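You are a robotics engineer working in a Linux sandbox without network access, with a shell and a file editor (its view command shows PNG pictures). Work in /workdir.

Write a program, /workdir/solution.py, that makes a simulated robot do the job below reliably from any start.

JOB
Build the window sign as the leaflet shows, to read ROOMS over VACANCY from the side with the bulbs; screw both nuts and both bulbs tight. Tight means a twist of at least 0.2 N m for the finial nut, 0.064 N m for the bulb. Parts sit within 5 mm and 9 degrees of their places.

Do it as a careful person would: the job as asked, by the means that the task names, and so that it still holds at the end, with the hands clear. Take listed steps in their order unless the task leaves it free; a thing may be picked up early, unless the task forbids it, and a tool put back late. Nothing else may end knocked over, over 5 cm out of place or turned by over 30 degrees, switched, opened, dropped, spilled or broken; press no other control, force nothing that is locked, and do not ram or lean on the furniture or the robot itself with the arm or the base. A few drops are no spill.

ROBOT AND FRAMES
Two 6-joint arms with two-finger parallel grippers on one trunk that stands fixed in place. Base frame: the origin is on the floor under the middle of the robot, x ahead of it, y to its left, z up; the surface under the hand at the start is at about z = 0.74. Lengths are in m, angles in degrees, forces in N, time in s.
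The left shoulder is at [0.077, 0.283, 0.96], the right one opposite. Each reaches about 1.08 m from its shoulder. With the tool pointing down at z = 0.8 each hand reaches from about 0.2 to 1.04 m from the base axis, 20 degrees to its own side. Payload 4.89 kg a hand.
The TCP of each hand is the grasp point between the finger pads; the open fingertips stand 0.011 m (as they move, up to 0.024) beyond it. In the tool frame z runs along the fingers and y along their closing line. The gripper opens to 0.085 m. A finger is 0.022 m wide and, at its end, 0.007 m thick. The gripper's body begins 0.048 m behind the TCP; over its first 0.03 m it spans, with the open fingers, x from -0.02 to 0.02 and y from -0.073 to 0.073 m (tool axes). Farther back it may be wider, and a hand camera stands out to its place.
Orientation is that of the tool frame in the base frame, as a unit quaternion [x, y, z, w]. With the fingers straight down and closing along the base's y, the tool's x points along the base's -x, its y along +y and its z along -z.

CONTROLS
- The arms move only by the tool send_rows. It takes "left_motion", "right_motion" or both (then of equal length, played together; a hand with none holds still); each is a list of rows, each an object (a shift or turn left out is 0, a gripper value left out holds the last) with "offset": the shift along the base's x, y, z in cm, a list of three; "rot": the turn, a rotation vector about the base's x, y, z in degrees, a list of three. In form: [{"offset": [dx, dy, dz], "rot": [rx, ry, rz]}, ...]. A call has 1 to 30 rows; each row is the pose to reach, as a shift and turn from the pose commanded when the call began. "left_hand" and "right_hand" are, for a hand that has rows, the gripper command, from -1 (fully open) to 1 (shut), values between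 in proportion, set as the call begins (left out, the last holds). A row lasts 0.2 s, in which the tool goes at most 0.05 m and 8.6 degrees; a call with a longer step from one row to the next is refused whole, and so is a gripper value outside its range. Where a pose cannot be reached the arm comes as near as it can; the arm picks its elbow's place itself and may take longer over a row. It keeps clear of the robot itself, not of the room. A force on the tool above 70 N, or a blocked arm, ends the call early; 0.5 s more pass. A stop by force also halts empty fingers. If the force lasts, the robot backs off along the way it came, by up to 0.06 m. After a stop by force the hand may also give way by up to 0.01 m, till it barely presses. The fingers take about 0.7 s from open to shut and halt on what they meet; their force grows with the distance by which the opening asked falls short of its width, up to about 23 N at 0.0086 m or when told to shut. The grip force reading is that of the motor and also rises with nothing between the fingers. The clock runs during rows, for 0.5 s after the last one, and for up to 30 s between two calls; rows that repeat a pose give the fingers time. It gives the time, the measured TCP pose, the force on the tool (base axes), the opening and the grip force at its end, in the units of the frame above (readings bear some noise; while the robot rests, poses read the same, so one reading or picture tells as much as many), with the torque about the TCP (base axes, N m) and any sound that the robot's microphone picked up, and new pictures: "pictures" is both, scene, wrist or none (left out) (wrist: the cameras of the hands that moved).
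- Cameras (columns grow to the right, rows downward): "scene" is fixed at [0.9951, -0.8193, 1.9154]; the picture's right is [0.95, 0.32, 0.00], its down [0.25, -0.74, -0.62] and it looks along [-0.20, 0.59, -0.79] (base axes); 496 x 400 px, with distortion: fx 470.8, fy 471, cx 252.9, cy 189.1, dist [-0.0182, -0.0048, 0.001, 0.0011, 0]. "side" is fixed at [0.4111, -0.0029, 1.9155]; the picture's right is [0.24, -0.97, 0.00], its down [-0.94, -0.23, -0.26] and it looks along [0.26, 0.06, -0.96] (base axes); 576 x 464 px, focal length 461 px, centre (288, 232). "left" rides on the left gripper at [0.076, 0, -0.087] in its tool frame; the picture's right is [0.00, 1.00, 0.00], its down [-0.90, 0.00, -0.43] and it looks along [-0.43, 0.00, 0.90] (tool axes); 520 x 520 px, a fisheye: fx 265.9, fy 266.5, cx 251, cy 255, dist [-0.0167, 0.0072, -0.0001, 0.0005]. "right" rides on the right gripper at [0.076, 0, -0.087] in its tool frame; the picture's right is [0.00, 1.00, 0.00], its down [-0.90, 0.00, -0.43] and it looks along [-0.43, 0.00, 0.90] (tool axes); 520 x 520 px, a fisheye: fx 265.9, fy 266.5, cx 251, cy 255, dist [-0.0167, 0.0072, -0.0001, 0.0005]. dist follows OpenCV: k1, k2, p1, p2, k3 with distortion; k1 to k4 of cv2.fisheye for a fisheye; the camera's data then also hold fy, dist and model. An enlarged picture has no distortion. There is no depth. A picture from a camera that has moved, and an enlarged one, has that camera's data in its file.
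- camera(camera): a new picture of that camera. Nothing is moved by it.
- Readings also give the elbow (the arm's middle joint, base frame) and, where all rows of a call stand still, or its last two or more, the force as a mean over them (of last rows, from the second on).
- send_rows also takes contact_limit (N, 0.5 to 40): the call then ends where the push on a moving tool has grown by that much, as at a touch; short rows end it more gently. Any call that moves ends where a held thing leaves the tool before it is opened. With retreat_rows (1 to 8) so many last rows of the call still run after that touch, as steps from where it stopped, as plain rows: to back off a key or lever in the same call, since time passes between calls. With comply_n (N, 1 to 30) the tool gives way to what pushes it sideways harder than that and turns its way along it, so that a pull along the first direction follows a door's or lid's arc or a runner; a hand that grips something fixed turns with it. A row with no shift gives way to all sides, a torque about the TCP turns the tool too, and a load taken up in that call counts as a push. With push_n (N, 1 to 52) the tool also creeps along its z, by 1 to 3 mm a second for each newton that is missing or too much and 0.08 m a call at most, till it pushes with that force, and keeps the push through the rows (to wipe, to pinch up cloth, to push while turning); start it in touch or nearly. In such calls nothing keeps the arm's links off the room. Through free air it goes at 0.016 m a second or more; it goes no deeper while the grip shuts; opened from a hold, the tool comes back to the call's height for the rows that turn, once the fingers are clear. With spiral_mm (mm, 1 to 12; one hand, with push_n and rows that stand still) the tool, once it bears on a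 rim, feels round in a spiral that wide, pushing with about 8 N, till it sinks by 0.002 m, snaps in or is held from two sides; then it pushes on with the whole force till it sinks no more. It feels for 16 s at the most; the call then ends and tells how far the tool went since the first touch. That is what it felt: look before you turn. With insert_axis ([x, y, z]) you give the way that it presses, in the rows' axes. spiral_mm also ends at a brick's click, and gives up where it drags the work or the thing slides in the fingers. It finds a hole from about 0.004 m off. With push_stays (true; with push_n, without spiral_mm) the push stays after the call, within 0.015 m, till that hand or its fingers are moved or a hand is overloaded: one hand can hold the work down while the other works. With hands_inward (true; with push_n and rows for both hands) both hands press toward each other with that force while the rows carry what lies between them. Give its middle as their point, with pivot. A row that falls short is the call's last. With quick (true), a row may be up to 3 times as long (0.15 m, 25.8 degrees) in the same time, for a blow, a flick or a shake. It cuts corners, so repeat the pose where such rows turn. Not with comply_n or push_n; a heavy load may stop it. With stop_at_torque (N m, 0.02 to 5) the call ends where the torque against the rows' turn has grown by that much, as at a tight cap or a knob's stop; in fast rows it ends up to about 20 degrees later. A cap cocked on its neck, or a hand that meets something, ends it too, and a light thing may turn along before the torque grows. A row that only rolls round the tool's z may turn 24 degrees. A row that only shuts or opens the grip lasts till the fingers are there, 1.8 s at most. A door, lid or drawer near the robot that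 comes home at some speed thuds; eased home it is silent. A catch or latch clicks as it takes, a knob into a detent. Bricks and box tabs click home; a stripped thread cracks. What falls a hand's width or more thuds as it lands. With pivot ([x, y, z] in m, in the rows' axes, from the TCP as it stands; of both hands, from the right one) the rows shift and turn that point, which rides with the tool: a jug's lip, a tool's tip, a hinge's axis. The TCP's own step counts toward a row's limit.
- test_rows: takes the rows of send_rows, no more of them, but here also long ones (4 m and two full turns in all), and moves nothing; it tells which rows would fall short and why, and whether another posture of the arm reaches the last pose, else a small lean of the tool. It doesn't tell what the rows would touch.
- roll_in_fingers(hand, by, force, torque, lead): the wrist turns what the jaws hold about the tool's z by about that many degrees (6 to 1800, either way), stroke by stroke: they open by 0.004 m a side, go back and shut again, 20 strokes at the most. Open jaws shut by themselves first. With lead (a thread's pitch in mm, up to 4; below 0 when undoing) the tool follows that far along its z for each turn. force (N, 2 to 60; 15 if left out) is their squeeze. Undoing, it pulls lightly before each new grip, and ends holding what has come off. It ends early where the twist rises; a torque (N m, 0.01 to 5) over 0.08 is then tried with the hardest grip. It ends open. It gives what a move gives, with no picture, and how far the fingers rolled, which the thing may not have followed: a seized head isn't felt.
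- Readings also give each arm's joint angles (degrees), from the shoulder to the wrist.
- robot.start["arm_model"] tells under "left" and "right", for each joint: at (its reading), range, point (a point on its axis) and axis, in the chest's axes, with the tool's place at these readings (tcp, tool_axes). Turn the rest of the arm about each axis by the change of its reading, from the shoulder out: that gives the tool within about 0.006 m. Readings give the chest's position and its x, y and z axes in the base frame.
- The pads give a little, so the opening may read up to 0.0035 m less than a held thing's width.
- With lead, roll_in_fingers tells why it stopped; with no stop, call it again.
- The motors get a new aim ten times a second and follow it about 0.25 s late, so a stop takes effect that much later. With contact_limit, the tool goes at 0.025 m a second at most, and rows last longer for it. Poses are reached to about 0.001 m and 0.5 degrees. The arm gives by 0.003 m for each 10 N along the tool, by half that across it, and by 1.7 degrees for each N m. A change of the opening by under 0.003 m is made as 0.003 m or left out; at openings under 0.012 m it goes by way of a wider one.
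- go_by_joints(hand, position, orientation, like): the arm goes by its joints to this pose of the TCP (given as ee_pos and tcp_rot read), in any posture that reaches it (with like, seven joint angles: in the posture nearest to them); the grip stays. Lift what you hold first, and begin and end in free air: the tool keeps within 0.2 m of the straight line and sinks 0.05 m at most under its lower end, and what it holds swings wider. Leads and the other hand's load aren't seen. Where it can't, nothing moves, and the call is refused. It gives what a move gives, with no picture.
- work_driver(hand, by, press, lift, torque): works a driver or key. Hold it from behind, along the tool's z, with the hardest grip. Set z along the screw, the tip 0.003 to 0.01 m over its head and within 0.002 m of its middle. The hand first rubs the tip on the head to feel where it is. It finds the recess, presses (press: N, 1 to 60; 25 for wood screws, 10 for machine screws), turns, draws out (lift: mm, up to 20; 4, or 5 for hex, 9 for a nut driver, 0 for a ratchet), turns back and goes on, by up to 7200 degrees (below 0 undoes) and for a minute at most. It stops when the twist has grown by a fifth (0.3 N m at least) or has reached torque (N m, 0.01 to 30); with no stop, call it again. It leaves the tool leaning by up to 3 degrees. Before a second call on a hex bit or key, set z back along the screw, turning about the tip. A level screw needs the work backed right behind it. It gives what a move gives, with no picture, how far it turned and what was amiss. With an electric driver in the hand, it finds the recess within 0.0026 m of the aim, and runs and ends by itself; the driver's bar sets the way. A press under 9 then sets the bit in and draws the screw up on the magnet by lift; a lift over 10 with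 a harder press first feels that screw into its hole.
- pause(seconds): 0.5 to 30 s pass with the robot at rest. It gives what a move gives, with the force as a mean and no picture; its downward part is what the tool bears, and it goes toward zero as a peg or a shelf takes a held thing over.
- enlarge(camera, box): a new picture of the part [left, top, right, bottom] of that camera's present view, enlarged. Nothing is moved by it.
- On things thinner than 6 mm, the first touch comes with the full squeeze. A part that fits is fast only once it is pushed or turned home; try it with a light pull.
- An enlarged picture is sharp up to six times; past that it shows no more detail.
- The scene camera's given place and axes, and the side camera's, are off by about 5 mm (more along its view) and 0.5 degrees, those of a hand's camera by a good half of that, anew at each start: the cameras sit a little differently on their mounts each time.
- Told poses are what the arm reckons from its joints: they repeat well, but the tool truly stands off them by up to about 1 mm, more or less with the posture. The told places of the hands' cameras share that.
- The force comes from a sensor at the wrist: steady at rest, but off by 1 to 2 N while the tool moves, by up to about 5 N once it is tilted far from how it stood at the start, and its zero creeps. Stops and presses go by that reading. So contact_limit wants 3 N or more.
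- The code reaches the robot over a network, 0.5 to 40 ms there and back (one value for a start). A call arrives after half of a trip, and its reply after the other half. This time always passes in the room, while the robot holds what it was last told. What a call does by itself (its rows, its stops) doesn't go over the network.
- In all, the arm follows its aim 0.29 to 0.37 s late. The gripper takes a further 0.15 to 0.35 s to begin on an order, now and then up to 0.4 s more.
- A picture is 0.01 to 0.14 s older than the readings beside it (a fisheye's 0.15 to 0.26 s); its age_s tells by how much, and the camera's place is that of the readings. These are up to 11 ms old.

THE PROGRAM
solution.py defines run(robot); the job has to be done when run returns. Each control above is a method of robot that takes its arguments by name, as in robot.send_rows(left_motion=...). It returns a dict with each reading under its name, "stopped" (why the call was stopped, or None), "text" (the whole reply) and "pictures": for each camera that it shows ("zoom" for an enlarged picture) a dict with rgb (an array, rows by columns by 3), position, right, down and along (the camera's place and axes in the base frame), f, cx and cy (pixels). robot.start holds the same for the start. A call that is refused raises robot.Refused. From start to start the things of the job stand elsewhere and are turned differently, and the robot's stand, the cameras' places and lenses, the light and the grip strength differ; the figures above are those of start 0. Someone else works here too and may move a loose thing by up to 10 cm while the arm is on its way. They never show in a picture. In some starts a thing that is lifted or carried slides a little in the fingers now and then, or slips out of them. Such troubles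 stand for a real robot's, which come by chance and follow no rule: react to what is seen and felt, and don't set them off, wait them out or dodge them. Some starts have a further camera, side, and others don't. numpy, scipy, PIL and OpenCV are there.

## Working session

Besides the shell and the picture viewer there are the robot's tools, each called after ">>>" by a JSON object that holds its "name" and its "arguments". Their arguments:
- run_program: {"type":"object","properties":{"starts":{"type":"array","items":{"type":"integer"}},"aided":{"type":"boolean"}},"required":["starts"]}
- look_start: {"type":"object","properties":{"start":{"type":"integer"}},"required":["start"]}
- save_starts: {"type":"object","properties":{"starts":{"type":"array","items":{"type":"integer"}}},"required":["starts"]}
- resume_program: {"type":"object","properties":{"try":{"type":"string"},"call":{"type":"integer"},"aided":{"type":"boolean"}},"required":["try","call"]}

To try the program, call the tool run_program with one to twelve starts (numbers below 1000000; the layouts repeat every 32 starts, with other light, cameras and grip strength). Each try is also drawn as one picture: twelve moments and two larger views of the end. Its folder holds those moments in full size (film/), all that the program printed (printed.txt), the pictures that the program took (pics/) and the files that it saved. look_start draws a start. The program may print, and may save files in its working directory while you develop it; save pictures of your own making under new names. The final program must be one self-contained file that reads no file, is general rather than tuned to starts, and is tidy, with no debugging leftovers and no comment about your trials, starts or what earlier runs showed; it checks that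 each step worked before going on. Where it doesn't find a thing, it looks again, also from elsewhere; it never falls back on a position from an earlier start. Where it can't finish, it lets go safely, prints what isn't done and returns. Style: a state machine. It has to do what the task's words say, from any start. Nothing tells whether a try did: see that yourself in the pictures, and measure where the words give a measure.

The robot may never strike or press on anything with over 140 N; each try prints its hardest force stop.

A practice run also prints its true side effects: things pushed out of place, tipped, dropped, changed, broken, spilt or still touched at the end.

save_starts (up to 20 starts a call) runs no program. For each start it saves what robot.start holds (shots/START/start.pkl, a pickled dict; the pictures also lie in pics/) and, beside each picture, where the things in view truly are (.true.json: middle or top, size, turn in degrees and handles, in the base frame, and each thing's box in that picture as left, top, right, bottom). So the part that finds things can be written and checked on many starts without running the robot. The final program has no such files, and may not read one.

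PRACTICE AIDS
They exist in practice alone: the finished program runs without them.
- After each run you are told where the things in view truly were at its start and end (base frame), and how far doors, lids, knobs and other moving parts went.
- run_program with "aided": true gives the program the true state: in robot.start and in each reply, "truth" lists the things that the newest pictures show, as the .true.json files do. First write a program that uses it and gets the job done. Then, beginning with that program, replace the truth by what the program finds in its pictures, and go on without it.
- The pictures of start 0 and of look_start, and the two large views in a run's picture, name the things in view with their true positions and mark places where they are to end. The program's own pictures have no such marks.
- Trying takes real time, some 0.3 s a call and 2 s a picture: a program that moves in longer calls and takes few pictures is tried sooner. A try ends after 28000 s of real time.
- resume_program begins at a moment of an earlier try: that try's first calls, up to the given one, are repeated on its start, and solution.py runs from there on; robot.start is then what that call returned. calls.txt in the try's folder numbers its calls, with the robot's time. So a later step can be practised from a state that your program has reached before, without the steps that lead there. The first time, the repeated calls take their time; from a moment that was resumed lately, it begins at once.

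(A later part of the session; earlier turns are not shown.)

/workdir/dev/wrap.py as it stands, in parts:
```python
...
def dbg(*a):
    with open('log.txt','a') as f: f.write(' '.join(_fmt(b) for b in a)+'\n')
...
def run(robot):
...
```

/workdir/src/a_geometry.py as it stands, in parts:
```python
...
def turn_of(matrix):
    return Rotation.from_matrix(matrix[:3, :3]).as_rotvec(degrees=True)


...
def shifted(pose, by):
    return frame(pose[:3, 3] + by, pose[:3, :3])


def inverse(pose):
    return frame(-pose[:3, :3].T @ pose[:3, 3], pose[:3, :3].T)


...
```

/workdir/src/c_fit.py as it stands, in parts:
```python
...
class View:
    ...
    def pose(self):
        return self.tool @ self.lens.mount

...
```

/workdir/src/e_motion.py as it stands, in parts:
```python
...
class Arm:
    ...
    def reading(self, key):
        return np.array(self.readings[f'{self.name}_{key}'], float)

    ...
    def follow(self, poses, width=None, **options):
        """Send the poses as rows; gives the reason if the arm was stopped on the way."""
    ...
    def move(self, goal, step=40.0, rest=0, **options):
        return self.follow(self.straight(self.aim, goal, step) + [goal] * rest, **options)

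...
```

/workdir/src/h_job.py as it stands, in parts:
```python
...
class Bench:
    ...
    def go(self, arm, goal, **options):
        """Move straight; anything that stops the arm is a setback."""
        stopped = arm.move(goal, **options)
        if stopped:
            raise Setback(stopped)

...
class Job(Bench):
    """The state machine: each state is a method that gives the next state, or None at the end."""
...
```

```bash
cd /workdir && cat src/c_fit.py src/d_search.py
```

```text
# ---------------------------------------------------------------- pictures and edge fitting

CAMERA_LEAN = 25.5
CAMERA = frame((76.5, 0, -87), turn(-CAMERA_LEAN * Y) @ turn(90 * Z))

# Ranges of log(red / green), log(blue / green) and log(brightness), each counted from the grey of the table.
COLOURS = {'cream': [((-0.015, -0.26, -0.6), (0.085, -0.05, 2)), ((-0.06, -0.06, 0.24), (0.04, -0.012, 2)),
                     ((0.4, -0.3, -1.5), (2, 0.3, 0.3))],
           'red': [((0.3, -0.3, -2), (2, 0.3, 0.3))],
           'dark': [((-0.22, -0.25, -4), (-0.025, 0.1, -0.5))],
           'green': [((-0.9, -0.5, -2), (-0.11, -0.08, 0.3))],
           'brown': [((0.15, -0.45, -2), (0.5, 0.1, -0.1))],
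           'wood': [((0.13, -0.52, -1.2), (0.27, -0.27, 0.4))],
           'brass': [((0.1, -2.5, -2.5), (0.42, -0.52, -0.35))],
           'orange': [((0.15, -2.5, -0.6), (0.42, -0.55, 0.5))],
           'steel': [((-0.08, -0.06, -2), (0.04, 0.2, -0.5))],
           'ink': [((-1, -1, -4), (1, 1, -0.6))],
           'paper': [((-0.04, -0.06, -0.45), (0.04, 0.06, 2))]}


class Lens:
    """What is known of a hand camera: its place on the tool and the tint that it gives to the table."""

    def __init__(self):
        self.mount, self.cast = CAMERA, np.zeros(2)

    def learn_cast(self, views):
        tints = np.vstack([view.tints[::4, ::4].reshape(-1, 3) for view in views])
        tints = tints[tints[:, 2] > np.median(tints[:, 2]), :2]
        self.cast = np.median(tints, 0)
        for within in (0.1, 0.05, 0.03):
            self.cast = np.median(tints[length(tints - self.cast) < within], 0)


class View:
    """An enlarged picture of a hand camera, which is a pinhole picture."""

    def __init__(self, picture, lens, width):
        self.rgb, self.lens, self.masks = np.asarray(picture['rgb']), lens, {}
        self.focal, self.centre = picture['f'], np.array([picture['cx'], picture['cy']]) - 0.5
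        axes = Rotation.from_matrix(np.c_[picture['right'], picture['down'], picture['along']]).as_matrix()
        self.tool = frame(np.array(picture['position']) * 1000, axes) @ inverse(CAMERA)
        self.hand = Solids(hand_solids(round(width)).rows[:-1]).moved(self.tool).grown(1.0)
        red, green, blue = self.rgb.astype(np.float32).transpose(2, 0, 1)
        tones = np.dstack([(red + green + blue) / 3, 1.5 * (red - green), 1.5 * (blue - green)])
        self.tones = cv2.GaussianBlur(tones, (0, 0), 0.7)
        self.size = np.array(self.rgb.shape[1::-1])
        self.grain = 0.7 * np.median(length(self.tones[::4, 2:] - self.tones[::4, :-2])) + 0.2

    @property
    def pose(self):
        return self.tool @ self.lens.mount

    @property
    def eye(self):
        return self.pose[:3, 3]

    def tints(self):
        red, green, blue = np.log(cv2.GaussianBlur(self.rgb.astype(np.float32), (0, 0), 1.0) + 4).transpose(2, 0, 1)
        return np.dstack([red - green, blue - green, (red + green + blue) / 3])

    def grey(self):
        """The tints of the table in this picture; the usual exposure stands in where it shows little table."""
        tints = self.tints[::4, ::4].reshape(-1, 3)
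        table = tints[(length(tints[:, :2] - self.lens.cast) < 0.025) & (tints[:, 2] > 4.6), 2]
        return np.r_[self.lens.cast, np.median(np.r_[table, np.full(300, 5.15)])]

    def edge_field(self):
        """The direction of the edge at each pixel as a doubled angle, fading where there is none."""
        dx, dy = (cv2.Sobel(self.tones, -1, *order, scale=0.25 / self.grain) for order in ((1, 0), (0, 1)))
        xx, yy, xy = dot(dx, dx), dot(dy, dy), dot(dx, dy)
        field = np.dstack([xx - yy, 2 * xy]) / (xx + yy + 40)[..., None]
        return cv2.GaussianBlur(field.astype(np.float32), (0, 0), 0.8)

    def shows(self, colour, pixels):
        if colour not in self.masks:
            ranges = [cv2.inRange(self.tints, low + self.grey, high + self.grey) for low, high in COLOURS[colour]]
            self.masks[colour] = np.max(ranges, 0)
        return self.sample(self.masks[colour], pixels) / 255

    def depth(self, points):
        return (points - self.eye) @ self.pose[:3, 2]

    def project(self, points):
        local = carry(inverse(self.pose), points)
        return local[..., :2] / np.maximum(local[..., 2:], 1.0) * self.focal + self.centre

    def inside(self, pixels, margin=3):
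        return ((pixels >= margin) & (pixels < self.size - 1 - margin)).all(-1)

    def sees(self, points, others=None, margin=3):
        seen = self.inside(self.project(points), margin)
        cover = self.hand if others is None else Solids.join([self.hand, others])
        seen[seen] = ~cover.hide(points[seen], self.eye)
        return seen

    def scale(self, point):
        """Pixels to a millimetre at this point."""
        return self.focal / max(self.depth(point), 20.0)

    @staticmethod
    def sample(image, pixels):
        flat = np.clip(pixels, -1, 4000).astype(np.float32).reshape(-1, 2)
        padded = np.pad(flat, ((0, 256 - len(flat) % 256), (0, 0))).reshape(-1, 256, 2)
        values = cv2.remap(image, padded, None, cv2.INTER_LINEAR, borderMode=cv2.BORDER_REPLICATE)
        return values.reshape((-1,) + image.shape[2:])[:len(flat)].reshape(pixels.shape[:-1] + image.shape[2:])

    def find_edges(self, pixels, normals, reach):
        """The offset along each normal of the best step in tone, and that step's size over the grain."""
        steps = np.arange(-int(reach) - 2, int(reach) + 3, 1.0)
        sideways = np.array([-1.5, 0, 1.5])[:, None, None, None] * (normals[:, ::-1] * (1, -1))[:, None]
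        profile = self.sample(self.tones, pixels[:, None] + steps[:, None] * normals[:, None] + sideways).mean(0)
        slope = length(profile[:, 2:] - profile[:, :-2]) / self.grain
        before, here, after = slope[:, :-2], slope[:, 1:-1], slope[:, 2:]
        merit = np.sqrt(here) * np.exp(-0.7 * (steps[2:-2] / reach) ** 2) * (here >= before) * (here >= after)
        pick = np.arange(len(pixels)), merit.argmax(1)
        bend = np.minimum(before[pick] - 2 * here[pick] + after[pick], -1e-6)
        offset = steps[2:-2][pick[1]] + np.clip(0.5 * (before[pick] - after[pick]) / bend, -0.5, 0.5)
        return offset, here[pick] * (merit[pick] > 0)


class Trace:
    """Where the edges of a model lie in one picture, against where its pose puts them."""

    def __init__(self, shape, pose, view, others, reach, most=500):
        points, along, weight, outward = shape.outline(carry(inverse(pose), view.eye))
        scale = view.scale(carry(pose, shape.middle))
        points, along = carry(pose, points), along @ pose[:3, :3].T
        keep = np.flatnonzero(view.inside(view.project(points)))
        keep = keep[::max(int(2.5 / scale), len(keep) // most + 1)]
        keep = keep[view.sees(points[keep], others)]
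        self.view, self.points, self.weight = view, points[keep], weight[keep]
        self.limb = length(outward[keep]) > 0
        self.pixels = view.project(self.points)
        self.normals = unit(view.project(self.points + 0.1 * along[keep]) - self.pixels)[:, ::-1] * (1, -1)
        self.normals[dot(view.project(self.points + outward[keep] @ pose[:3, :3].T) - self.pixels, self.normals) < 0] *= -1
        self.reach = max(reach * scale, 2.5)
        self.offset, contrast = view.find_edges(self.pixels, self.normals, self.reach)
        self.found = np.clip((contrast - 2.0) / 2.0, 0, 1)
        self.pull = np.stack([dot(view.project(self.points + 0.1 * axis) - self.pixels, self.normals) / 0.1
                              for axis in (X, Y, Z)], -1)
        self.slack = max(1.2, 0.3 * scale)

    def motion(self, about):
        """Pixels along each normal for a shift (mm) and a turn (degrees) of the model about a point."""
        return np.c_[self.pull, np.radians(np.cross(self.points - about, self.pull))]

    def trust(self, misfit):
        return self.weight * self.found / (1 + (misfit / (0.25 * self.reach)) ** 2) ** 2 / (4 * self.slack ** 2)

    def agreement(self):
        """The weight of the edges that lie where they should, and of all."""
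        weight = self.weight * np.where(self.limb, 1.0, 0.5)
        return np.array([(weight * self.found * (np.abs(self.offset) < self.slack)).sum(), weight.sum()])


def solve_step(rows, traces, stiffness, drift):
    """One robust least-squares step against the traces, with springs toward the first guess."""
    step = np.zeros(len(drift))
    for strictness in (0.1, 0.4, 1, 1, 1):
        matrix, target = stiffness.copy(), -stiffness @ drift
        for motion, trace in zip(rows, traces):
            trust = trace.trust((trace.offset - motion @ step) * strictness)
            matrix += motion.T @ (trust[:, None] * motion)
            target += motion.T @ (trust * trace.offset)
        step = np.linalg.solve(matrix, target)
    return step


def nudged(pose, step, about):
    return frame(about + step[:3]) @ frame(rot=turn(step[3:])) @ frame(-about) @ pose


RESTING = (30, 30, 0.2, 0.02, 0.02, 30)
FREE = (10, 10, 10, 10, 10, 10)


def fit(shape, guess, views, others=None, give=RESTING, reaches=(3, 2, 1.2, 0.7, 0.5), axes=np.eye(3)):
    """The pose whose edges match the views best, and the share of edges that match.

    give is how far the pose is expected to be off the guess, as shifts along and turns about the axes.
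    """
    basis = np.kron(np.eye(2), axes)
    stiffness = basis @ np.diag(np.array(give, float) ** -2) @ basis.T
    pose = guess
    for reach in reaches:
        middle = carry(pose, shape.middle)
        traces = [Trace(shape, pose, view, others, reach) for view in views]
        drift = np.r_[middle - carry(guess, shape.middle), turn_of(pose @ inverse(guess))]
        pose = nudged(pose, solve_step([trace.motion(middle) for trace in traces], traces, stiffness, drift), middle)
    return pose, match(shape, pose, views, others)


def match(shape, pose, views, others=None):
    good, total = sum((Trace(shape, pose, view, others, 0.5).agreement() for view in views), np.zeros(2))
    return good / (total + 3)


def scan(shape, guess, views, others, shifts, turns):
    """The pose, of those that are shifted and turned about the thing's middle so, whose outline lies best."""
    middle, best = carry(guess, shape.middle), (-np.inf, guess)
    for vector in turns:
        pose, score, total = nudged(guess, np.r_[0, 0, 0, vector], middle), np.zeros(len(shifts)), 3.0
        for view in views:
            trace = Trace(shape, pose, view, others, 0.5, 120)
            pixels, normals = view.project(trace.points + shifts[:, None]), trace.normals
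            doubled = np.c_[normals[:, 0] ** 2 - normals[:, 1] ** 2, 2 * normals.prod(1)]
            within, beyond = (view.shows(shape.colour, pixels + side * normals) for side in (-3, 3))
            score += (dot(view.sample(view.edge_field, pixels), doubled) + 0.5 * (within - beyond) * trace.limb) @ trace.weight
            total += trace.weight.sum()
        best = max(best, (score.max() / total, shifted(pose, shifts[score.argmax()])), key=lambda one: one[0])
    return best[1]


def level_shifts(reach, pitch=1.5):
    span = pitch * np.arange(-int(reach / pitch), int(reach / pitch) + 1)
    return grid(span, span, [0])


def tumble(shape, guess, views, others):
    """Like fit, for a thing that may be tilted any way and a good bit off the guess."""
    span, tilts = np.arange(-9, 9.1, 1.5), min(np.degrees(5 / shape.radius), 6) * np.arange(-4, 5)
    pose = scan(shape, guess, views, others, grid(span, span, span), grid(tilts, tilts, [0]))
    pose = scan(shape, pose, views, others, grid(span, span, span) / 3, np.outer(tilts / 2, Z))
    return fit(shape, pose, views, others, FREE, (2.5, 1.5, 1, 0.7, 0.5))


def fit_mount(foot, lens, views, others):
    """Set the camera's true place on its hand from views of the foot from all round; gives the foot's pose."""
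    shape, stiffness = SHAPES['foot'], np.diag(np.array([30, 30, 0.05, 0.01, 0.01, 10, 3, 3, 3, 0.4, 0.4, 0.4]) ** -2.0)
    for reach in (12, 2.5, 2, 1.5, 1, 0.7, 0.5, 0.5):
        traces = []
        for view in views:
            seen = scan(shape, foot, [view], others, level_shifts(reach), np.outer((-0.6, 0, 0.6), Z)) if reach > 3 else foot
            trace = Trace(shape, seen, view, others, min(reach, 2.5))
            trace.offset += dot(trace.pixels - view.project(carry(foot @ inverse(seen), trace.points)), trace.normals)
            traces.append(trace)
        rows = [np.c_[trace.motion(foot[:3, 3]), -trace.motion(view.eye) @ np.kron(np.eye(2), view.tool[:3, :3])]
                for trace, view in zip(traces, views)]
        drift = np.r_[np.zeros(6), lens.mount[:3, 3] - CAMERA[:3, 3], turn_of(lens.mount @ inverse(CAMERA))]
        step = solve_step(rows, traces, stiffness, drift)
        foot, lens.mount = nudged(foot, step[:6], foot[:3, 3]), nudged(lens.mount, step[6:], lens.mount[:3, 3])
    return foot


# ---------------------------------------------------------------- finding things

HOLDERS = ('rack', 'stand', 'holder')


class Thing:
    """Something on the table or, once it has a seat, on the foot."""

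    def __init__(self, kind, pose):
        self.kind, self.shape, self.pose = kind, SHAPES[kind], pose
        self.letter, self.seat, self.home, self.setbacks = None, None, None, 0

    @property
    def solids(self):
        return self.shape.solids.moved(self.pose)

    @property
    def hull(self):
        return carry(self.pose, self.shape.hull)

    @property
    def middle(self):
        return carry(self.pose, self.shape.middle)


def solids_of(things):
    return Solids.join([thing.solids for thing in things])


def resting(kind, rotation=(0, 0, 0), height=0.0):
    """The pose of a thing that is turned so and has its middle over the origin and its lowest point at a height."""
    shape, pose = SHAPES[kind], frame(rot=turn(rotation))
    middle = carry(pose, shape.middle)
    return shifted(pose, (-middle[0], -middle[1], TABLE + height - carry(pose, shape.hull)[:, 2].min()))


# How each kind is looked for: as it is laid out, and then also as it may have fallen.
LAID_OUT = {kind: [resting(kind)] for kind in SHAPES}
LAID_OUT.update(tile=[resting('tile'), resting('tile', height=6)], board=[resting('board', height=8)],
                bulb=[resting('bulb', 92 * X)])
FALLEN = {kind: [resting(kind, rotation, height) for rotation in rotations for height in (0, 16, FOOT_TOP)]
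          for kind, rotations in (('tile', (0 * X, 90 * X, 90 * Y)), ('pillar', (0 * X, 90 * X)), ('bulb', (0 * X, 92 * X)),
                                  ('nut', (0 * X, 90 * X, 128 * X)), ('rail', (0 * X, 90 * X, 180 * X)),
                                  ('board', (0 * X, 90 * X)))}


class Votes:
    """For level layers over a patch of the table, the share of the views that show a colour at each spot."""

    def __init__(self, views, low, high, pitch):
        self.views, self.pitch, self.layers = views, pitch, {}
        xs, ys = (np.arange(a, b, pitch) for a, b in zip(low, high))
        self.spots = grid(xs, ys, [0]).reshape(len(xs), len(ys), 3)

    def layer(self, colour, height):
        if (colour, height) not in self.layers:
            shown, seen = np.zeros((2,) + self.spots.shape[:2], np.float32)
            for view in self.views:
                pixels = view.project(self.spots + height * Z)
                inside = view.inside(pixels)
                seen += inside
                shown[inside] += view.shows(colour, pixels[inside])
            self.layers[colour, height] = shown / (seen + 0.5)
        return self.layers[colour, height]

    def mean(self, colour, points):
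        """The mean vote at the points, for each shift of them over the patch."""
        cells, spacing = np.round(points[:, :2] / self.pitch).astype(int), 2.5 * self.pitch
        heights, size, total = np.round(points[:, 2] / spacing) * spacing, np.abs(cells).max(), 0
        for height in np.unique(heights):
            kernel = np.zeros((2 * size + 1, 2 * size + 1), np.float32)
            np.add.at(kernel, tuple(cells[heights == height].T + size), 1 / len(points))
            total = total + cv2.filter2D(self.layer(colour, height), -1, kernel, borderType=cv2.BORDER_CONSTANT)
        return total

    def score(self, shape, pose):
        """High where the thing's colours are seen on it and its main colour is not seen beside it."""
        skin, normals = carry(pose, shape.skin), shape.skin_normals @ pose[:3, :3].T
        colours = [colour for colour in np.unique(shape.skin_colours) if colour in COLOURS]
        weights = [0.4 if colour in ('brass', 'steel') and colour != shape.colour else 1.0 for colour in colours]
        on = [self.mean(colour, skin[(shape.skin_colours == colour) & (normals[:, 2] > -0.5)]) for colour in colours]
        beside = (skin + 9 * normals)[(shape.skin_colours == shape.colour) & (np.abs(normals[:, 2]) < 0.45)]
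        return np.average(on, 0, weights) - (0.7 * self.mean(shape.colour, beside) if len(beside) else 0)

    def proposals(self, shape, rest, yaws):
        """Likely poses of a thing that rests so, with their scores."""
        turned = [frame(rot=turn(yaw * Z)) @ rest for yaw in yaws]
        best, which = np.full(self.spots.shape[:2], -1.0), np.zeros(self.spots.shape[:2], int)
        for index, pose in enumerate(turned):
            score = self.score(shape, pose)
            best, which = np.maximum(score, best), np.where(score > best, index, which)
        peaks = np.argwhere((best == ndimage.maximum_filter(best, 7)) & (best > 0.08))
        return [(best[i, j], shifted(turned[which[i, j]], self.spots[i, j])) for i, j in peaks]


def colour_share(shape, pose, views, others):
    """How much of the skin that the views should show has the thing's main colour."""
    main = shape.skin_colours == shape.colour
    skin, normals = carry(pose, shape.skin[main]), shape.skin_normals[main] @ pose[:3, :3].T
    shown = []
    for view in views:
        facing = skin[dot(normals, unit(view.eye - skin)) > 0.3]
        facing = facing[::len(facing) // 150 + 1]
        shown.append(view.shows(shape.colour, view.project(facing[view.sees(facing, others)])))
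    return np.concatenate(shown).sum() / (sum(map(len, shown)) + 3)


def overlaps(thing, others):
    """Whether the thing would cut into other things; a part may stand in a wooden holder."""
    for other in others:
        near = length(thing.middle - other.middle) < thing.shape.radius + other.shape.radius
        if near and (thing.kind in HOLDERS) == (other.kind in HOLDERS):
            pairs = ((thing, other), (other, thing))
            if any(one.solids.distance(np.vstack([two.hull, two.solids.middle])).min() < -2.5 for one, two in pairs):
                return True
    return False


def yaw_steps(shape, rest, spacing):
    """Yaws that move the thing's rim by about the spacing; a single one for a round thing that stands."""
    if len(shape.sides) and not shape.sides[:, 6].any() and abs(rest[2, 2]) > 0.99:
        return np.zeros(1)
    radius = length(carry(rest, shape.hull)[:, :2]).max()
    return np.linspace(0, 360, int(2 * np.pi * radius / spacing) + 1, endpoint=False)


def confirm(kind, guess, views, known):
    """The thing fitted from a rough guess, and how well the views bear it out (0 to 1)."""
    thing = Thing(kind, guess)
    shape, others = thing.shape, solids_of(known).near(thing.middle, thing.shape.radius + 250)
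    probes = thing.hull[::len(thing.hull) // 40 + 1]
    merit = [view.sees(probes, others).mean() * view.scale(thing.middle) ** 0.5 for view in views]
    views = [views[index] for index in np.argsort(merit)[::-1][:5] if merit[index] > 0.15]
    if not views:
        return thing, 0.0
    yaws = yaw_steps(shape, shifted(guess, -thing.middle), 2.5)
    yaws = (yaws + 180) % 360 - 180
    turns = yaws[np.argsort(np.abs(yaws))[:9 if kind != 'bulb' else None], None] * Z
    thing.pose = scan(shape, guess, views, others, level_shifts(12 if shape.radius > 60 else 7.5), turns)
    thing.pose, agreement = fit(shape, thing.pose, views, others, reaches=(2.5, 1.5, 1, 0.7))
    return thing, agreement * min(colour_share(shape, thing.pose, views, others) / 0.5, 1.0)


def table_top(views):
    """The near and the far corner of the part of the table on which things can stand."""
    votes = Votes(views, (300, -900), (1400, 900), 6.0)
    patches, _ = ndimage.label(votes.layer('paper', TABLE) > 0.6)
    spots = votes.spots[patches == np.bincount(patches[patches > 0], minlength=1).argmax(), :2]
    return np.percentile(spots, 0.3, 0) + (-20, 40), np.percentile(spots, 99.7, 0) - (50, 40)


def find(kind, count, views, known, rests, low, high):
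    """The things of a kind that the views bear out best between two corners, up to a count, beside the known ones."""
    shape = SHAPES[kind]
    votes = Votes(views, low - shape.radius, high + shape.radius, 6.0 if shape.radius > 60 else 3.0)
    proposals = [(score, Thing(kind, pose)) for rest in rests
                 for score, pose in votes.proposals(shape, rest, yaw_steps(shape, rest, 2.5 * votes.pitch))]
    guesses = (thing.pose for _, thing in sorted(proposals, key=lambda proposal: -proposal[0])
               if ((low < thing.middle[:2]) & (thing.middle[:2] < high)).all() and not overlaps(thing, known))
    trials = [confirm(kind, guess, views, known) for guess in itertools.islice(guesses, 2 * count + 3 + len(rests))]
    found = []
    for thing, quality in sorted(trials, key=lambda trial: -trial[1]):
        if quality > (0.35 if kind == 'foot' else 0.5) and len(found) < count and not overlaps(thing, known + found):
            dbg('  found', kind, thing.middle, turn_of(thing.pose), quality)
            found.append(thing)
    if len(found) < count: dbg('  short of', kind, [(t.middle.round(), round(q, 2)) for t, q in trials])
    return found


def is_gone(thing, views, others):
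    """Whether the views show the thing's place, and not the thing in it."""
    probes = thing.hull[::len(thing.hull) // 40 + 1]
    views = [view for view in views if view.sees(probes, others).mean() > 0.6]
    return bool(views) and fit(thing.shape, thing.pose, views, others, (3, 3, 0.5, 1, 1, 3), (3, 2, 1))[1] < 0.35


# ---------------------------------------------------------------- reading

def arc(start, end):
    turns = np.radians(np.linspace(start, end, 24))
    return np.c_[12 * np.cos(turns), 15.4 * np.sin(turns)]


def lettering(*strokes):
    """A tile's face with these strokes on it, at four pixels to the millimetre."""
    face = np.zeros((4 * 64, 4 * 64), np.float32)
    cv2.polylines(face, [np.int32(4 * (np.array(stroke) + 32)) for stroke in strokes], False, 1, 23)
    return face


LETTERS = {'V': lettering([(-11.5, 15), (0, -15.5), (11.5, 15)]),
           'A': lettering([(-11.5, -15.5), (0, 15), (11.5, -15.5)], [(-8, -6.5), (8, -6.5)]),
           'C': lettering(arc(38, 322)),
           'N': lettering([(-11, -15.5), (-11, 15), (11, -15.5), (11, 15)]),
           'Y': lettering([(-11.5, 15), (0, -1), (11.5, 15)], [(0, -1), (0, -15.5)]),
           'O': lettering(arc(0, 360))}


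def spun(pose, shape, vector):
    """The pose after a turn of the thing about its own middle and axes."""
    return pose @ frame(shape.middle) @ frame(rot=turn(vector)) @ frame(-shape.middle)


def face_evidence(pose, spots, colour, views, others):
    """For spots on the two faces of a flat thing: each sighting's spot, line of sight, worth and colour."""
    sightings = [np.zeros((0, 8))]
    for view, side in itertools.product(views, (-1, 1)):
        face, eye = spots * (1, side, 1), carry(inverse(pose), view.eye)
        facing = side * unit(eye - face.mean(0))[1]
        if facing > 0.12:
            face = face[view.sees(carry(pose, face), others)]
            worth = min(facing * view.scale(pose[:3, 3]), 1.0) * facing / len(spots)
            shown = view.shows(colour, view.project(carry(pose, face)))
            sightings.append(np.c_[face, face - eye, np.full(len(face), worth), shown])
    sightings = np.vstack(sightings)
    return sightings[:, :3], sightings[:, 3:6], sightings[:, 6], sightings[:, 7]


def read_tile(tile, views, others, letters):
    """Turn the tile's pose so that its letter is in front and upright; gives the letter, or None if in doubt."""
    spots = grid(np.arange(-18, 19), [7.7], np.arange(11, 54))
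    spots, sights, worth, red = face_evidence(tile.pose, spots, 'red', views, others)
    raised = spots + np.array([0, 0.8, 1.6])[:, None, None] * sights / np.abs(sights[:, 1:2])
    readings = []
    for doubt, vector in enumerate((0 * Z, 180 * Z, 180 * Y, 180 * X)):
        local = (raised - tile.shape.middle) @ turn(vector)
        for letter in sorted(letters):
            drawn = View.sample(LETTERS[letter], 4 * (local[..., ::2] + 32)).max(0) * (local[0, :, 1] < 0)
            error = worth @ np.abs(drawn - red)
            readings.append((error + 0.02 * doubt * (worth @ drawn + 1e-3), letter, vector, drawn))
    error, letter, vector, drawn = min(readings, key=lambda reading: reading[0])
    lead = min([(other - error) / (worth @ np.abs(drawn - rival) + 0.005)
                for other, name, _, rival in readings if name != letter], default=1.0)
    dbg('  read', letter, vector, lead, error / (worth @ drawn + 1e-6))
    if lead < 0.35 or error > 0.8 * worth @ drawn:
        letter, vector = None, min(readings[:2 * len(letters)], key=lambda reading: reading[0])[2]
    tile.pose = spun(tile.pose, tile.shape, vector)
    return letter


def read_board(board, views, others):
    """Turn the board's pose so that its lettering is in front; tells whether a face was seen well enough."""
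    spots = grid(np.arange(-75, 76, 2), [4.5], np.arange(22, 49, 2))
    spots, _, worth, pale = face_evidence(board.pose, spots, 'cream', views, others)
    votes = worth * np.sign(spots[:, 1]) * (0.15 - pale)
    if votes.sum() < 0:
        board.pose = spun(board.pose, board.shape, 180 * Z)
    dbg('  board side', votes.sum(), worth.sum())
    return abs(votes.sum()) > 0.02
```

```bash
cd /workdir && cat build.py ed.py sm.py dev/wrap.py
```

```text
"""build.py final | dev [folder call] [-h 'halt expr'] [-x experiment.py]"""
import sys,glob,re
src=''.join(open(f).read() for f in sorted(glob.glob('/workdir/src/*.py')))
a=sys.argv[1:]
def opt(k):
    if k in a: i=a.index(k);v=a[i+1];del a[i:i+2];return v
h,x=opt('-h'),opt('-x')
if a[0]=='final':
    src=''.join(l for l in src.splitlines(True) if 'dbg(' not in l and 'dbg_state(' not in l and '# dev' not in l)
else:
    src+=open('/workdir/dev/wrap.py').read()+f"\nRESUME={(a[1],int(a[2])) if len(a)>1 else None}\nHALT={'lambda job,state:'+h if h else None}\nEXPERIMENT=None\n"+(open(x).read() if x else '')
compile(src,'solution.py','exec');open('/workdir/solution.py','w').write(src)
import re
def sub(f,a,b,n=1):
    f='/workdir/'+f;s=open(f).read();assert s.count(a)>=1,(f,a);assert n==0 or s.count(a)==n,(s.count(a),a);open(f,'w').write(s.replace(a,b))
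def block(f,start,end,new):
    "replace from the text start up to (not including) the text end"
    f='/workdir/'+f;s=open(f).read();assert s.count(start)==1,(s.count(start),start);i=s.index(start);j=s.index(end,i+len(start)) if end else len(s);open(f,'w').write(s[:i]+new+s[j:])
A,B,C,D,M,S,P,J=['src/'+n+'.py' for n in('a_geometry','b_shapes','c_fit','d_search','e_motion','f_space','g_plan','h_job')]
W='dev/wrap.py'
# sm.py RUN... : anomalies of a run's log
import sys,glob,re
def nums(s): return [float(x) for x in re.findall(r'-?\d+\.?\d*',s)]
for r in sys.argv[1:]:
  for run in sorted(glob.glob(f'/workdir/runs/{r}*')):
    try: L=open(run+'/log.txt').read().splitlines()
    except Exception: print(run,'no log');continue
    print('==',run.split('/')[-1],[l for l in L if l[0]=='@'][-1]);st='';shown=None;pecks=0;out=[]
    for l in L:
        if l[0]=='@':
            if pecks>1: print('  ',st,'pecks',pecks)
            st=l;pecks=0;continue
        w=l.split();k=w[0];n=nums(l);bad=False
        if k=='TRUE' and n[3]>790: continue
        if k in('!!','SOUND','TRUE','short','shift','slid','note'): bad=True
        elif k=='gone': bad='gone ()' not in l
        elif k=='peck': pecks+=1
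        elif k=='regard': bad=max(map(abs,n[:3]))>2.2 or max(map(abs,n[3:6]))>2 or n[7]<0.65
        elif k=='refit': bad=max(map(abs,n[3:6]))>3 or n[9]<0.6
        elif k=='sight': bad=max(map(abs,n[:3]))>3 or n[4]<0.5
        elif k=='gauge': bad=n[-1]<0.55
        elif k=='mount': bad=n[-1]<0.75
        elif k=='plan': bad=w[2]=='None'
        elif k=='rolled': bad=not(950<n[0]<1200 or 1900<n[0]<2350)
        if bad: print('  ',st if st!=shown else '     "','|',l.strip()[:150]);shown=st


# ---- dev wrapper
import pickle, time, traceback, os
np.set_printoptions(precision=2, suppress=True, linewidth=250)
_LOG=[];_T0=time.time()
def _fmt(a):
    if isinstance(a,(float,np.floating)): return f'{a:.2f}'
    if isinstance(a,(tuple,list)): return '('+','.join(_fmt(b) for b in a)+')'
    if isinstance(a,np.ndarray): return _fmt(a.item()) if a.ndim==0 else '['+' '.join(f'{b:.2f}'.rstrip('0').rstrip('.') for b in a.ravel())+']'
    return str(a)
def dbg(*a):
    with open('log.txt','a') as f: f.write(' '.join(_fmt(b) for b in a)+'\n')
_print=print
def print(*a):
    dbg('!!',*a);_print(f'[{_Count.n}]',*[str(b)[:150] for b in a])
class _Count:
    n=0;pics=0
    def __init__(s,robot): s.__dict__['r']=robot
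    def __getattr__(s,k):
        v=getattr(s.r,k)
        if k in('start','Refused'): return v
        def f(**kw):
            _Count.n+=1
            if k=='enlarge': _Count.pics+=1
            r=v(**kw)
            if 'sound' in r.get('text','') or 'thud' in r.get('text',''): dbg('  SOUND',[l for l in r['text'].split('\n') if 'sound' in l or 'thud' in l])
            if r.get('truth'):
                tr=r['truth'];_TRUTH[:]=tr['things'] if isinstance(tr,dict) else tr
                for t in _TRUTH:
                    c=1000*np.array(t['centre']);old=_SEEN.setdefault(t['name'],[])
                    if not any(length(c-o)<4 for o in old):
                        if _Count.n>60 and c[2]<790 and min(length(c-1000*np.array(_LAST.get(h+'_ee_pos',(0,0,0)))) for h in('left','right'))>75: dbg('  TRUE',_Count.n,t['name'],c,t['yaw'],t['tilt'])
                        old.append(c)
            _LAST.update({k:v for k,v in r.items() if k.endswith('ee_pos')})
            return r
        return f
_TRUTH=[];_SEEN={};_LAST={}
def dbg_view(tag,view,shape,pose,others):
    im=view.rgb.astype(np.uint8).copy();t=Trace(shape,pose,view,others,0.5)
    for p,o,f in zip(t.pixels,t.offset,t.found):
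        q=np.round(p).astype(int);im[q[1]:q[1]+2,q[0]:q[0]+2]=(0,255,0) if abs(o)<t.slack and f>.3 else (255,0,255)
    cv2.imwrite(f'ov{_Count.pics:04d}{tag}.jpg',im[:,:,::-1],[1,80])
_NAMES={'foot':'foot','tile':'tile','bulb':'bulb','nut':'nut','pillar':'pillar','rail':'rail','board':'board'}
def tru(thing):
    try:
        c=[t for t in _TRUTH if _NAMES.get(thing.kind,thing.kind) in t['name']]
        if not c: return ''
        t=min(c,key=lambda t:length(1000*np.array(t['centre'])-thing.middle))
        return 'T'+_fmt((thing.middle-1000*np.array(t['centre'])).round(1))+f" {t['yaw']:.0f}/{t['tilt']}"
    except Exception as e: return repr(e)
def _dump(job,state):
    ix=lambda t:job.things.index(t) if t in job.things else None
    sx=lambda s:job.seats.index(s) if s else None
    m=job.move
    return dict(state=state.__name__,pics=_Count.pics,things=[(t.kind,t.pose,t.letter,sx(t.seat),t.setbacks) for t in job.things],seats=[(ix(s.part),s.done) for s in job.seats],
      homes=[t.home for t in job.things],slid=[a.slid for a in job.arms],arms=[(a.lens.mount,a.lens.cast,a.aim,ix(a.load),a.grasp) for a in job.arms],arm=job.arms.index(job.arm),table=job.table,part=ix(job.part),seat=sx(job.seat),
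      move=m and (m.cost,job.arms.index(m.arm),m.start,tuple(m.grip),m.goal),
      plain={k:v for k,v in job.__dict__.items() if k in('goal','surveys','attempts','setbacks','calibrated')},readings={k:v for k,v in job.arm.readings.items() if k not in('pictures',)})
def _load(job,d):
    job.things=[]
    for k,p,l,s,n in d['things']:
        t=Thing(k,p);t.letter,t.seat,t.setbacks=l,None if s is None else job.seats[s],n;job.things.append(t)
    for t,h in zip(job.things,d.get('homes',[])): t.home=h
    for a,h in zip(job.arms,d.get('slid',[])): a.slid=h
    th=lambda i:None if i is None else job.things[i]
    for s,(p,dn) in zip(job.seats,d['seats']): s.part,s.done=th(p),dn
    for a,(m,c,aim,l,g) in zip(job.arms,d['arms']): a.lens.mount,a.lens.cast,a.aim,a.load,a.grasp=m,c,aim,th(l),g
    job.arm,job.table,job.part,job.seat=job.arms[d['arm']],d['table'],th(d['part']),None if d['seat'] is None else job.seats[d['seat']]
    m=d['move'];job.move=m and Move(m[0],job.arms[m[1]],m[2],Grip(*m[3]),m[4]);job.__dict__.update(d['plain'])
    return getattr(job,{'insert':'deliver','approach':'deliver','pick':'examine','plan':'examine'}.get(d['state'],d['state']))
_STATES={}
class _Halt(Exception): pass
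def dbg_state(job,state):
    dbg(f'@{_Count.n} p{_Count.pics} t{job.arm.readings["time_s"]:.0f} r{time.time()-_T0:.0f}',state.__name__,job.part.kind if job.part else '',job.part.letter or '' if job.part else '')
    _STATES[_Count.n]=_dump(job,state);pickle.dump(_STATES,open('states.pkl','wb'))
    if HALT and HALT(job,state.__name__): raise _Halt
_run=run
def run(robot):
    robot=_Count(robot)
    try:
        if not RESUME:
            pickle.dump(robot.start,open('start.pkl','wb'));_run(robot)
        else:
            folder,call=RESUME;d=pickle.load(open(f'/workdir/runs/{folder}/states.pkl','rb'))[call];_Count.n=call;_Count.pics=d.get('pics',0);open('offset.txt','w').write(str(_Count.pics))
            st=pickle.load(open(f'/workdir/runs/{folder}/start.pkl','rb'));pickle.dump(st,open('start.pkl','wb'))
            robot.start.update({**st,**d['readings']})
            job=Job(robot);state=_load(job,d)
            (EXPERIMENT or Job.run)(job,state);print('done',[str(s) for s in job.seats if not s.done])
    except _Halt: print('halted')
    _print('real',round(time.time()-_T0),'calls',_Count.n,'pics',_Count.pics)
```

```bash
cd /workdir && head -n 100 runs/021_start33/log.txt | cut -c1-150; sed -n '505,560p' runs/021_start33/calls.txt | cut -c1-200; ls dev
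```

```text
INJECT (0,0)
@444 p132 t1044 r292 deliver rail 
@444 p132 t1044 r292 approach rail 
  vantage [120 200 80]
  TRUE 445 rooms board [885 -224 786] -116.00 0
  TRUE 445 finial nut [537 -220 754] 28.00 0
  TRUE 445 finial nut [580 -295 754] -173.00 0
  regard [-0.09 -0.02 0.07] [-0.01 0.17 0.02] 0.97 0.97 32.10
  sight foot [-0.62 0.1 -0.04] 0.03 0.73
@448 p134 t1051 r296 insert rail 
  regard [0.01 -0.02 -0.04] [0 -0.06 -0.02] 0.98 0.98 32.10
  square -0.21
  square -0.04
  regard [0.02 0.01 -0.05] [0 -0.03 0.01] 0.98 0.98 32.10
  sight foot [0.22 0 0.01] 0.07 0.77
  peck 0 [0.47 -0.83 -38.92] [-0.19 -0.03 -0.05]
  lowered -0.06 [-0.22 0.44] [-0.07 -0 -0.13] [-0.1 0.1 -1.1] [0.04 -0.02 0.02] None
  regard [-0.03 -0.03 -0.1] [0.01 0.02 0.04] 0.94 0.94 32.10
  height 0.35
INJECT (0,0)
@457 p137 t1064 r302 deliver rail 
@457 p137 t1064 r302 approach rail 
  vantage [120 200 80]
  regard [0.02 0.05 0.18] [-0.01 0.11 -0.02] 0.98 0.98 32.10
  sight foot [0.21 0.06 -0.04] -0.03 0.74
@461 p139 t1069 r306 insert rail 
  regard [0 -0.03 -0.04] [0 -0.06 -0.01] 0.98 0.98 32.10
  square -0.10
  regard [0 0.01 -0.04] [0.01 -0.06 0] 0.98 0.98 32.10
  sight foot [-0.03 0.01 -0.02] -0.01 0.78
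  peck 0 [0.28 -1.44 -38.8] [-0.2 0 0]
  lowered -0.02 [-0.27 0.98] [-0.04 0.01 -0.1] [0.7 -0.6 -1] [0.09 0.09 0] None
  regard [-0.03 -0.03 -0.12] [0.01 0.03 0.04] 0.94 0.94 32.10
  height 0.96
INJECT (0.80,0)
@468 p142 t1080 r312 deliver rail 
@468 p142 t1080 r312 approach rail 
  vantage [120 200 80]
  regard [0.02 0.05 0.2] [-0.01 0.1 -0.02] 0.98 0.98 32.10
  sight foot [-0.29 -0.16 -0.02] 0.00 0.75
@472 p144 t1086 r315 insert rail 
  regard [-0 -0.02 -0.03] [0 -0.06 -0.02] 0.97 0.97 32.10
  square -0.10
  regard [0 0.01 -0.04] [0 -0.04 0.01] 0.98 0.98 32.10
  sight foot [0.16 0 0.01] 0.05 0.78
  peck 0 [1.14 -1.11 -38.69] [-0.15 0 -0.07]
  lowered 0.00 [0 1] [-0.02 0.01 -0.1] [0.4 -0.5 -1.7] [0.08 0.04 0.02] None
  regard [-0.04 -0.06 -0.24] [0.01 -0.04 0.03] 0.94 0.94 32.10
  height 1.37
INJECT (-0.80,0)
@479 p147 t1096 r321 deliver rail 
@479 p147 t1096 r321 approach rail 
  vantage [120 200 80]
  regard [0.02 0.06 0.26] [-0.01 0.14 -0.01] 0.97 0.97 32.10
  sight foot [0 -0.06 -0.01] -0.04 0.73
@483 p149 t1102 r324 insert rail 
  regard [0.02 -0.01 -0.02] [0 -0.04 -0.02] 0.98 0.98 32.10
  square -0.12
  square -0.12
  square 0.04
  regard [-0 0.01 -0.03] [0 -0.02 0] 0.98 0.98 32.10
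  sight foot [0.06 0.02 0.01] 0.01 0.77
  peck 0 [-1 -1.3 -39] [-0.1 0.03 0.13]
  lowered 19.55 [0.58 0.74] [0.16 0.03 -0.21] [1.5 0 -1.9] [0.1 0.04 -0.01]  the force
  lowered 19.55 [0.58 0.74] [0.16 0.03 -0.13] [1 -0.2 0.1] [0.16 0.03 0] the force 
  lowered 19.55 [0.48 0.74] [-0 -0.13 -0.05] [4.2 0.2 -2] [0.19 -0.02 -0.01] the force 
  lowered 19.65 [0.48 0.74] [-0 -0.13 -0.05] [1 0.2 -1.9] [0.08 -0.03 0.03] the force 
  lowered 19.45 [0.48 0.64] [0.16 -0.13 -0.05] [1 -0.4 0.5] [0.13 0.06 -0.03] the force 
  lowered 19.45 [0.68 0.64] [0.16 0.36 -0.05] [-1.5 1.9 0.4] [0.24 0.04 0] the force 
  lowered 19.45 [0.38 0.64] [0.16 -0.45 -0.05] [3 0.8 0.7] [0.17 -0.06 -0.03] the force 
  lowered 19.45 [0.58 0.64] [-0 0.03 -0.05] [3.3 1 0.3] [0.11 0.02 0.01] the force 
  lowered 19.45 [0.48 0.64] [0.08 -0.05 -0.05] [2 -0.1 -1.7] [0.1 0.07 0] the force 
  lowered 19.45 [0.68 0.64] [0.08 -0.21 -0.05] [1.3 3.1 -0.6] [0.12 0.06 -0.01] the force 
  lowered 19.45 [0.48 0.64] [-0 -0.13 -0.05] [3 0.8 -0.5] [0.1 0.01 0] the force 
  regard [0.02 -0.02 -0.06] [0.01 -0 0.07] 0.98 0.98 32.10
  height 19.73
@514 p152 t1140 r347 deliver rail 
@514 p152 t1140 r347 approach rail 
  vantage [120 200 80]
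  regard [0.03 0.06 0.2] [-0.01 0.07 0.02] 0.98 0.98 32.10
  sight foot [-0.05 0.2 -0.02] -0.02 0.73
@518 p154 t1145 r351 insert rail 
  regard [-0.02 -0.03 -0.08] [0 -0.04 -0.01] 0.97 0.97 32.10
  square 0.14
  square 0.14
  square 0.14
  square -0.18
  square -0.18
  square 0.14
  square 0.14
  square -0.18
  square 0.14
  square -0.02
  regard [0 -0.02 -0.03] [0 -0.04 -0.01] 0.98 0.98 32.10
  sight foot [0.06 0.02 0.01] 0.01 0.78
  peck 1 [0.35 0.75 -38.88] [-0.04 0.2 0.07]
  lowered 25.31 [-1.46 -1.2] [0.65 0.21 0.27] [0.7 -1.1 1.2] [0.45 -0.01 0.01] the force 
  lowered 9.71 [0.54 -0.5] [-0.08 0.12 -0.22] [0.3 -0.9 1.3] [0.35 0.03 0.06]  the force
  lowered 9.71 [0.34 -0.31] [-0.32 0.03 0.03] [-2.1 -2.3 -1.4] [0.33 0.12 0.08] the force 
  lowered 1.21 [-0.06 0.29] [-1.37 -0.06 -0.05] [-0.2 -0.2 1] [-0.36 -0.01 0.06] None
505 1128.3 s send_rows
506 1129.7 s send_rows
507 1130.8 s send_rows
508 1132.1 s send_rows
509 1133.2 s send_rows
510 1134.5 s send_rows
511 1135.6 s send_rows
512 1137.0 s send_rows
513 1137.0 s enlarge
514 1139.6 s send_rows
515 1142.3 s send_rows
516 1142.3 s enlarge
517 1142.4 s enlarge
518 1145.1 s send_rows
519 1145.1 s enlarge
520 1146.7 s send_rows
521 1147.6 s send_rows
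522 1149.2 s send_rows
523 1150.1 s send_rows
524 1151.6 s send_rows
525 1152.5 s send_rows
526 1154.0 s send_rows
527 1155.0 s send_rows
528 1156.5 s send_rows
529 1157.4 s send_rows
530 1158.9 s send_rows
531 1159.8 s send_rows
532 1161.3 s send_rows
533 1162.3 s send_rows
534 1163.8 s send_rows
535 1164.7 s send_rows
536 1166.2 s send_rows
537 1167.1 s send_rows
538 1168.7 s send_rows
539 1168.7 s enlarge
540 1170.0 s send_rows
541 1172.2 s send_rows
542 1173.3 s send_rows
543 1176.3 s send_rows
544 1177.4 s send_rows
545 1178.7 s send_rows
546 1179.8 s send_rows
547 1182.2 s send_rows
548 1182.2 s enlarge
549 1185.2 s send_rows
550 1187.9 s send_rows
551 1188.0 s enlarge
552 1188.0 s enlarge
553 1190.7 s send_rows
554 1190.7 s enlarge
555 1192.3 s send_rows
556 1193.2 s send_rows
557 1194.8 s send_rows
558 1195.7 s send_rows
559 1197.2 s send_rows
560 1198.1 s send_rows
base.py
c1.py
c2.py
dims.py
e1.py
e10.py
e11.py
e12.py
e2.py
e3.py
e4.py
e5.py
e6.py
e7.py
e8.py
e9.py
lib.py
m1.py
m2.py
m3.py
m4.py
m5.py
m6.py
p1.py
s1.py
s2.py
s3.py
s4.py
sv.py
wrap.py
```

```bash
cd /workdir && ls /tmp/*.py 2>/dev/null; tail -n 25 solution.py
```

```text
/tmp/t.py
/tmp/t2.py
/tmp/x.py
    try:
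        if not RESUME:
            pickle.dump(robot.start,open('start.pkl','wb'));_run(robot)
        else:
            folder,call=RESUME;d=pickle.load(open(f'/workdir/runs/{folder}/states.pkl','rb'))[call];_Count.n=call;_Count.pics=d.get('pics',0);open('offset.txt','w').write(str(_Count.pics))
            st=pickle.load(open(f'/workdir/runs/{folder}/start.pkl','rb'));pickle.dump(st,open('start.pkl','wb'))
            robot.start.update({**st,**d['readings']})
            job=Job(robot);state=_load(job,d)
            (EXPERIMENT or Job.run)(job,state);print('done',[str(s) for s in job.seats if not s.done])
    except _Halt: print('halted')
    _print('real',round(time.time()-_T0),'calls',_Count.n,'pics',_Count.pics)

RESUME=('019_start33', 444)
HALT=lambda job,state:job.setbacks>0
EXPERIMENT=None
def EXPERIMENT(job,state):
    global INJECT
    class Again(Exception): pass
    def release(arm): 
        job.go(arm,shifted(arm.aim,60*Z),step=6);raise Again
    job.release=release
    for INJECT in [(0,0),(0,0),(0.8,0),(-0.8,0),(0,0.8),(0,-0.8),(1.3,0.5),(-1,-1)]:
        dbg('INJECT',INJECT);job.attempts=0
        try: Job.run(job,job.deliver)
        except Again: pass
```

```bash
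cd /workdir && cat > /tmp/x.py <<'EOF'
def EXPERIMENT(job,state):
    global INJECT
    class Again(Exception): pass
    def release(arm): 
        job.go(arm,shifted(arm.aim,60*Z),step=6);raise Again
    job.release=release
    def lower(arm,bottom,entry,axes):
        def say(t): dbg('    ',t,arm.pose[:3,3]-bottom[:3,3],'aim',arm.aim[:3,3]-bottom[:3,3],turn_of(arm.pose@inverse(bottom)),arm.reading('force'),arm.reading('moment'))
        say('start');dbg('axes',axes)
        job.go(arm, shifted(bottom, (entry + 2.5) * Z), rest=1);say('entry')
        arm.move(bottom, step=2, rest=2, contact_limit=6);say('low');dbg(arm.readings['text'][:300])
        if arm.pose[2,3]-bottom[2,3]<2: return
        arm.follow([arm.aim]*3);say('rest')
        for d in [(0,0),(1,0),(-1,0),(0,1),(0,-1)]:
            arm.follow([shifted(arm.aim,3*Z)]*3);say('lift')
            arm.follow([shifted(arm.aim,np.r_[d,0])]*3);say('side'+str(d))
            arm.move(shifted(arm.aim,-(arm.aim[2,3]-bottom[2,3])*Z), step=2, rest=2, contact_limit=6);say('low')
            if arm.pose[2,3]-bottom[2,3]<2: return
    job.lower=lower
    for INJECT in [(-0.8,0),(0,-1.0),(0,1.3)]:
        dbg('INJECT',INJECT);job.attempts=0
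        try: Job.run(job,job.deliver)
        except Again: pass
EOF
python build.py dev 019_start33 444 -h "job.setbacks>0 or job.attempts>0 and state=='deliver' and setattr(job,'attempts',0)" -x /tmp/x.py
sed -i 's/        try: Job.run(job,job.deliver)/        try: job.deliver();job.approach();job.insert()/' /tmp/x.py; python build.py dev 019_start33 444 -x /tmp/x.py
```

```text
(no output)
```

>>> {"name": "resume_program", "arguments": {"try": "019_start33", "call": 444}}

```text
start 33: the program ran to its end; ended at 1133 s after 62 calls; force stops 0; side effects: sign rail is still touched; picture: runs/022_start33/film.png
truly, at the start (base frame, m): sign foot middle [0.735, 0.077, 0.803], turned -89.0 degrees; letter v tile middle [0.858, 0.446, 0.772], turned 94.0 degrees; letter a tile middle [0.912, 0.205, 0.772], turned -165.0 degrees; letter c tile middle [0.763, 0.54, 0.772], turned -171.0 degrees; letter a tile middle [0.686, 0.373, 0.772], turned -175.0 degrees; letter n tile middle [0.555, 0.302, 0.772], turned -110.0 degrees; letter c tile middle [0.506, 0.093, 0.772], turned -66.0 degrees; letter y tile middle [0.913, 0.481, 0.772], turned -78.0 degrees; top rail middle [0.603, 0.013, 0.75], turned -80.0 degrees; rooms board middle [0.885, -0.224, 0.786], turned -116.0 degrees; pillar middle [0.533, -0.344, 0.773], turned -147.0 degrees; pillar middle [0.702, -0.229, 0.773], turned -152.0 degrees; finial nut middle [0.537, -0.22, 0.754], turned 28.0 degrees; bulb middle [0.86, -0.412, 0.752], turned 91.0 degrees; finial nut middle [0.58, -0.295, 0.754], turned -173.0 degrees; bulb middle [0.789, -0.313, 0.752], turned 41.0 degrees
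truly, at the end (base frame, m): sign foot middle [0.734, 0.077, 0.803], turned -89.0 degrees; letter v tile middle [0.751, 0.211, 0.8], turned -89.0 degrees; letter a tile middle [0.753, 0.078, 0.8], turned -89.0 degrees; letter c tile middle [0.753, 0.122, 0.8], turned -89.0 degrees; letter a tile middle [0.752, 0.167, 0.8], turned -89.0 degrees; letter n tile middle [0.754, 0.033, 0.8], turned -89.0 degrees; letter c tile middle [0.755, -0.013, 0.8], turned -89.0 degrees; letter y tile middle [0.757, -0.058, 0.8], turned -89.0 degrees; top rail middle [0.754, 0.077, 0.905], turned -89.0 degrees; rooms board middle [0.885, -0.224, 0.786], turned -116.0 degrees; pillar middle [0.759, -0.105, 0.801], turned -76.0 degrees; pillar middle [0.751, 0.259, 0.801], turned -158.0 degrees; finial nut middle [0.537, -0.22, 0.754], turned 28.0 degrees; bulb middle [0.698, 0.258, 0.794], turned -170.0 degrees; finial nut middle [0.58, -0.295, 0.754], turned -173.0 degrees; bulb middle [0.706, -0.106, 0.794], turned -153.0 degrees
[506] done ['rail', 'left nut', 'right nut', 'board']
real 51 calls 506 pics 147
```

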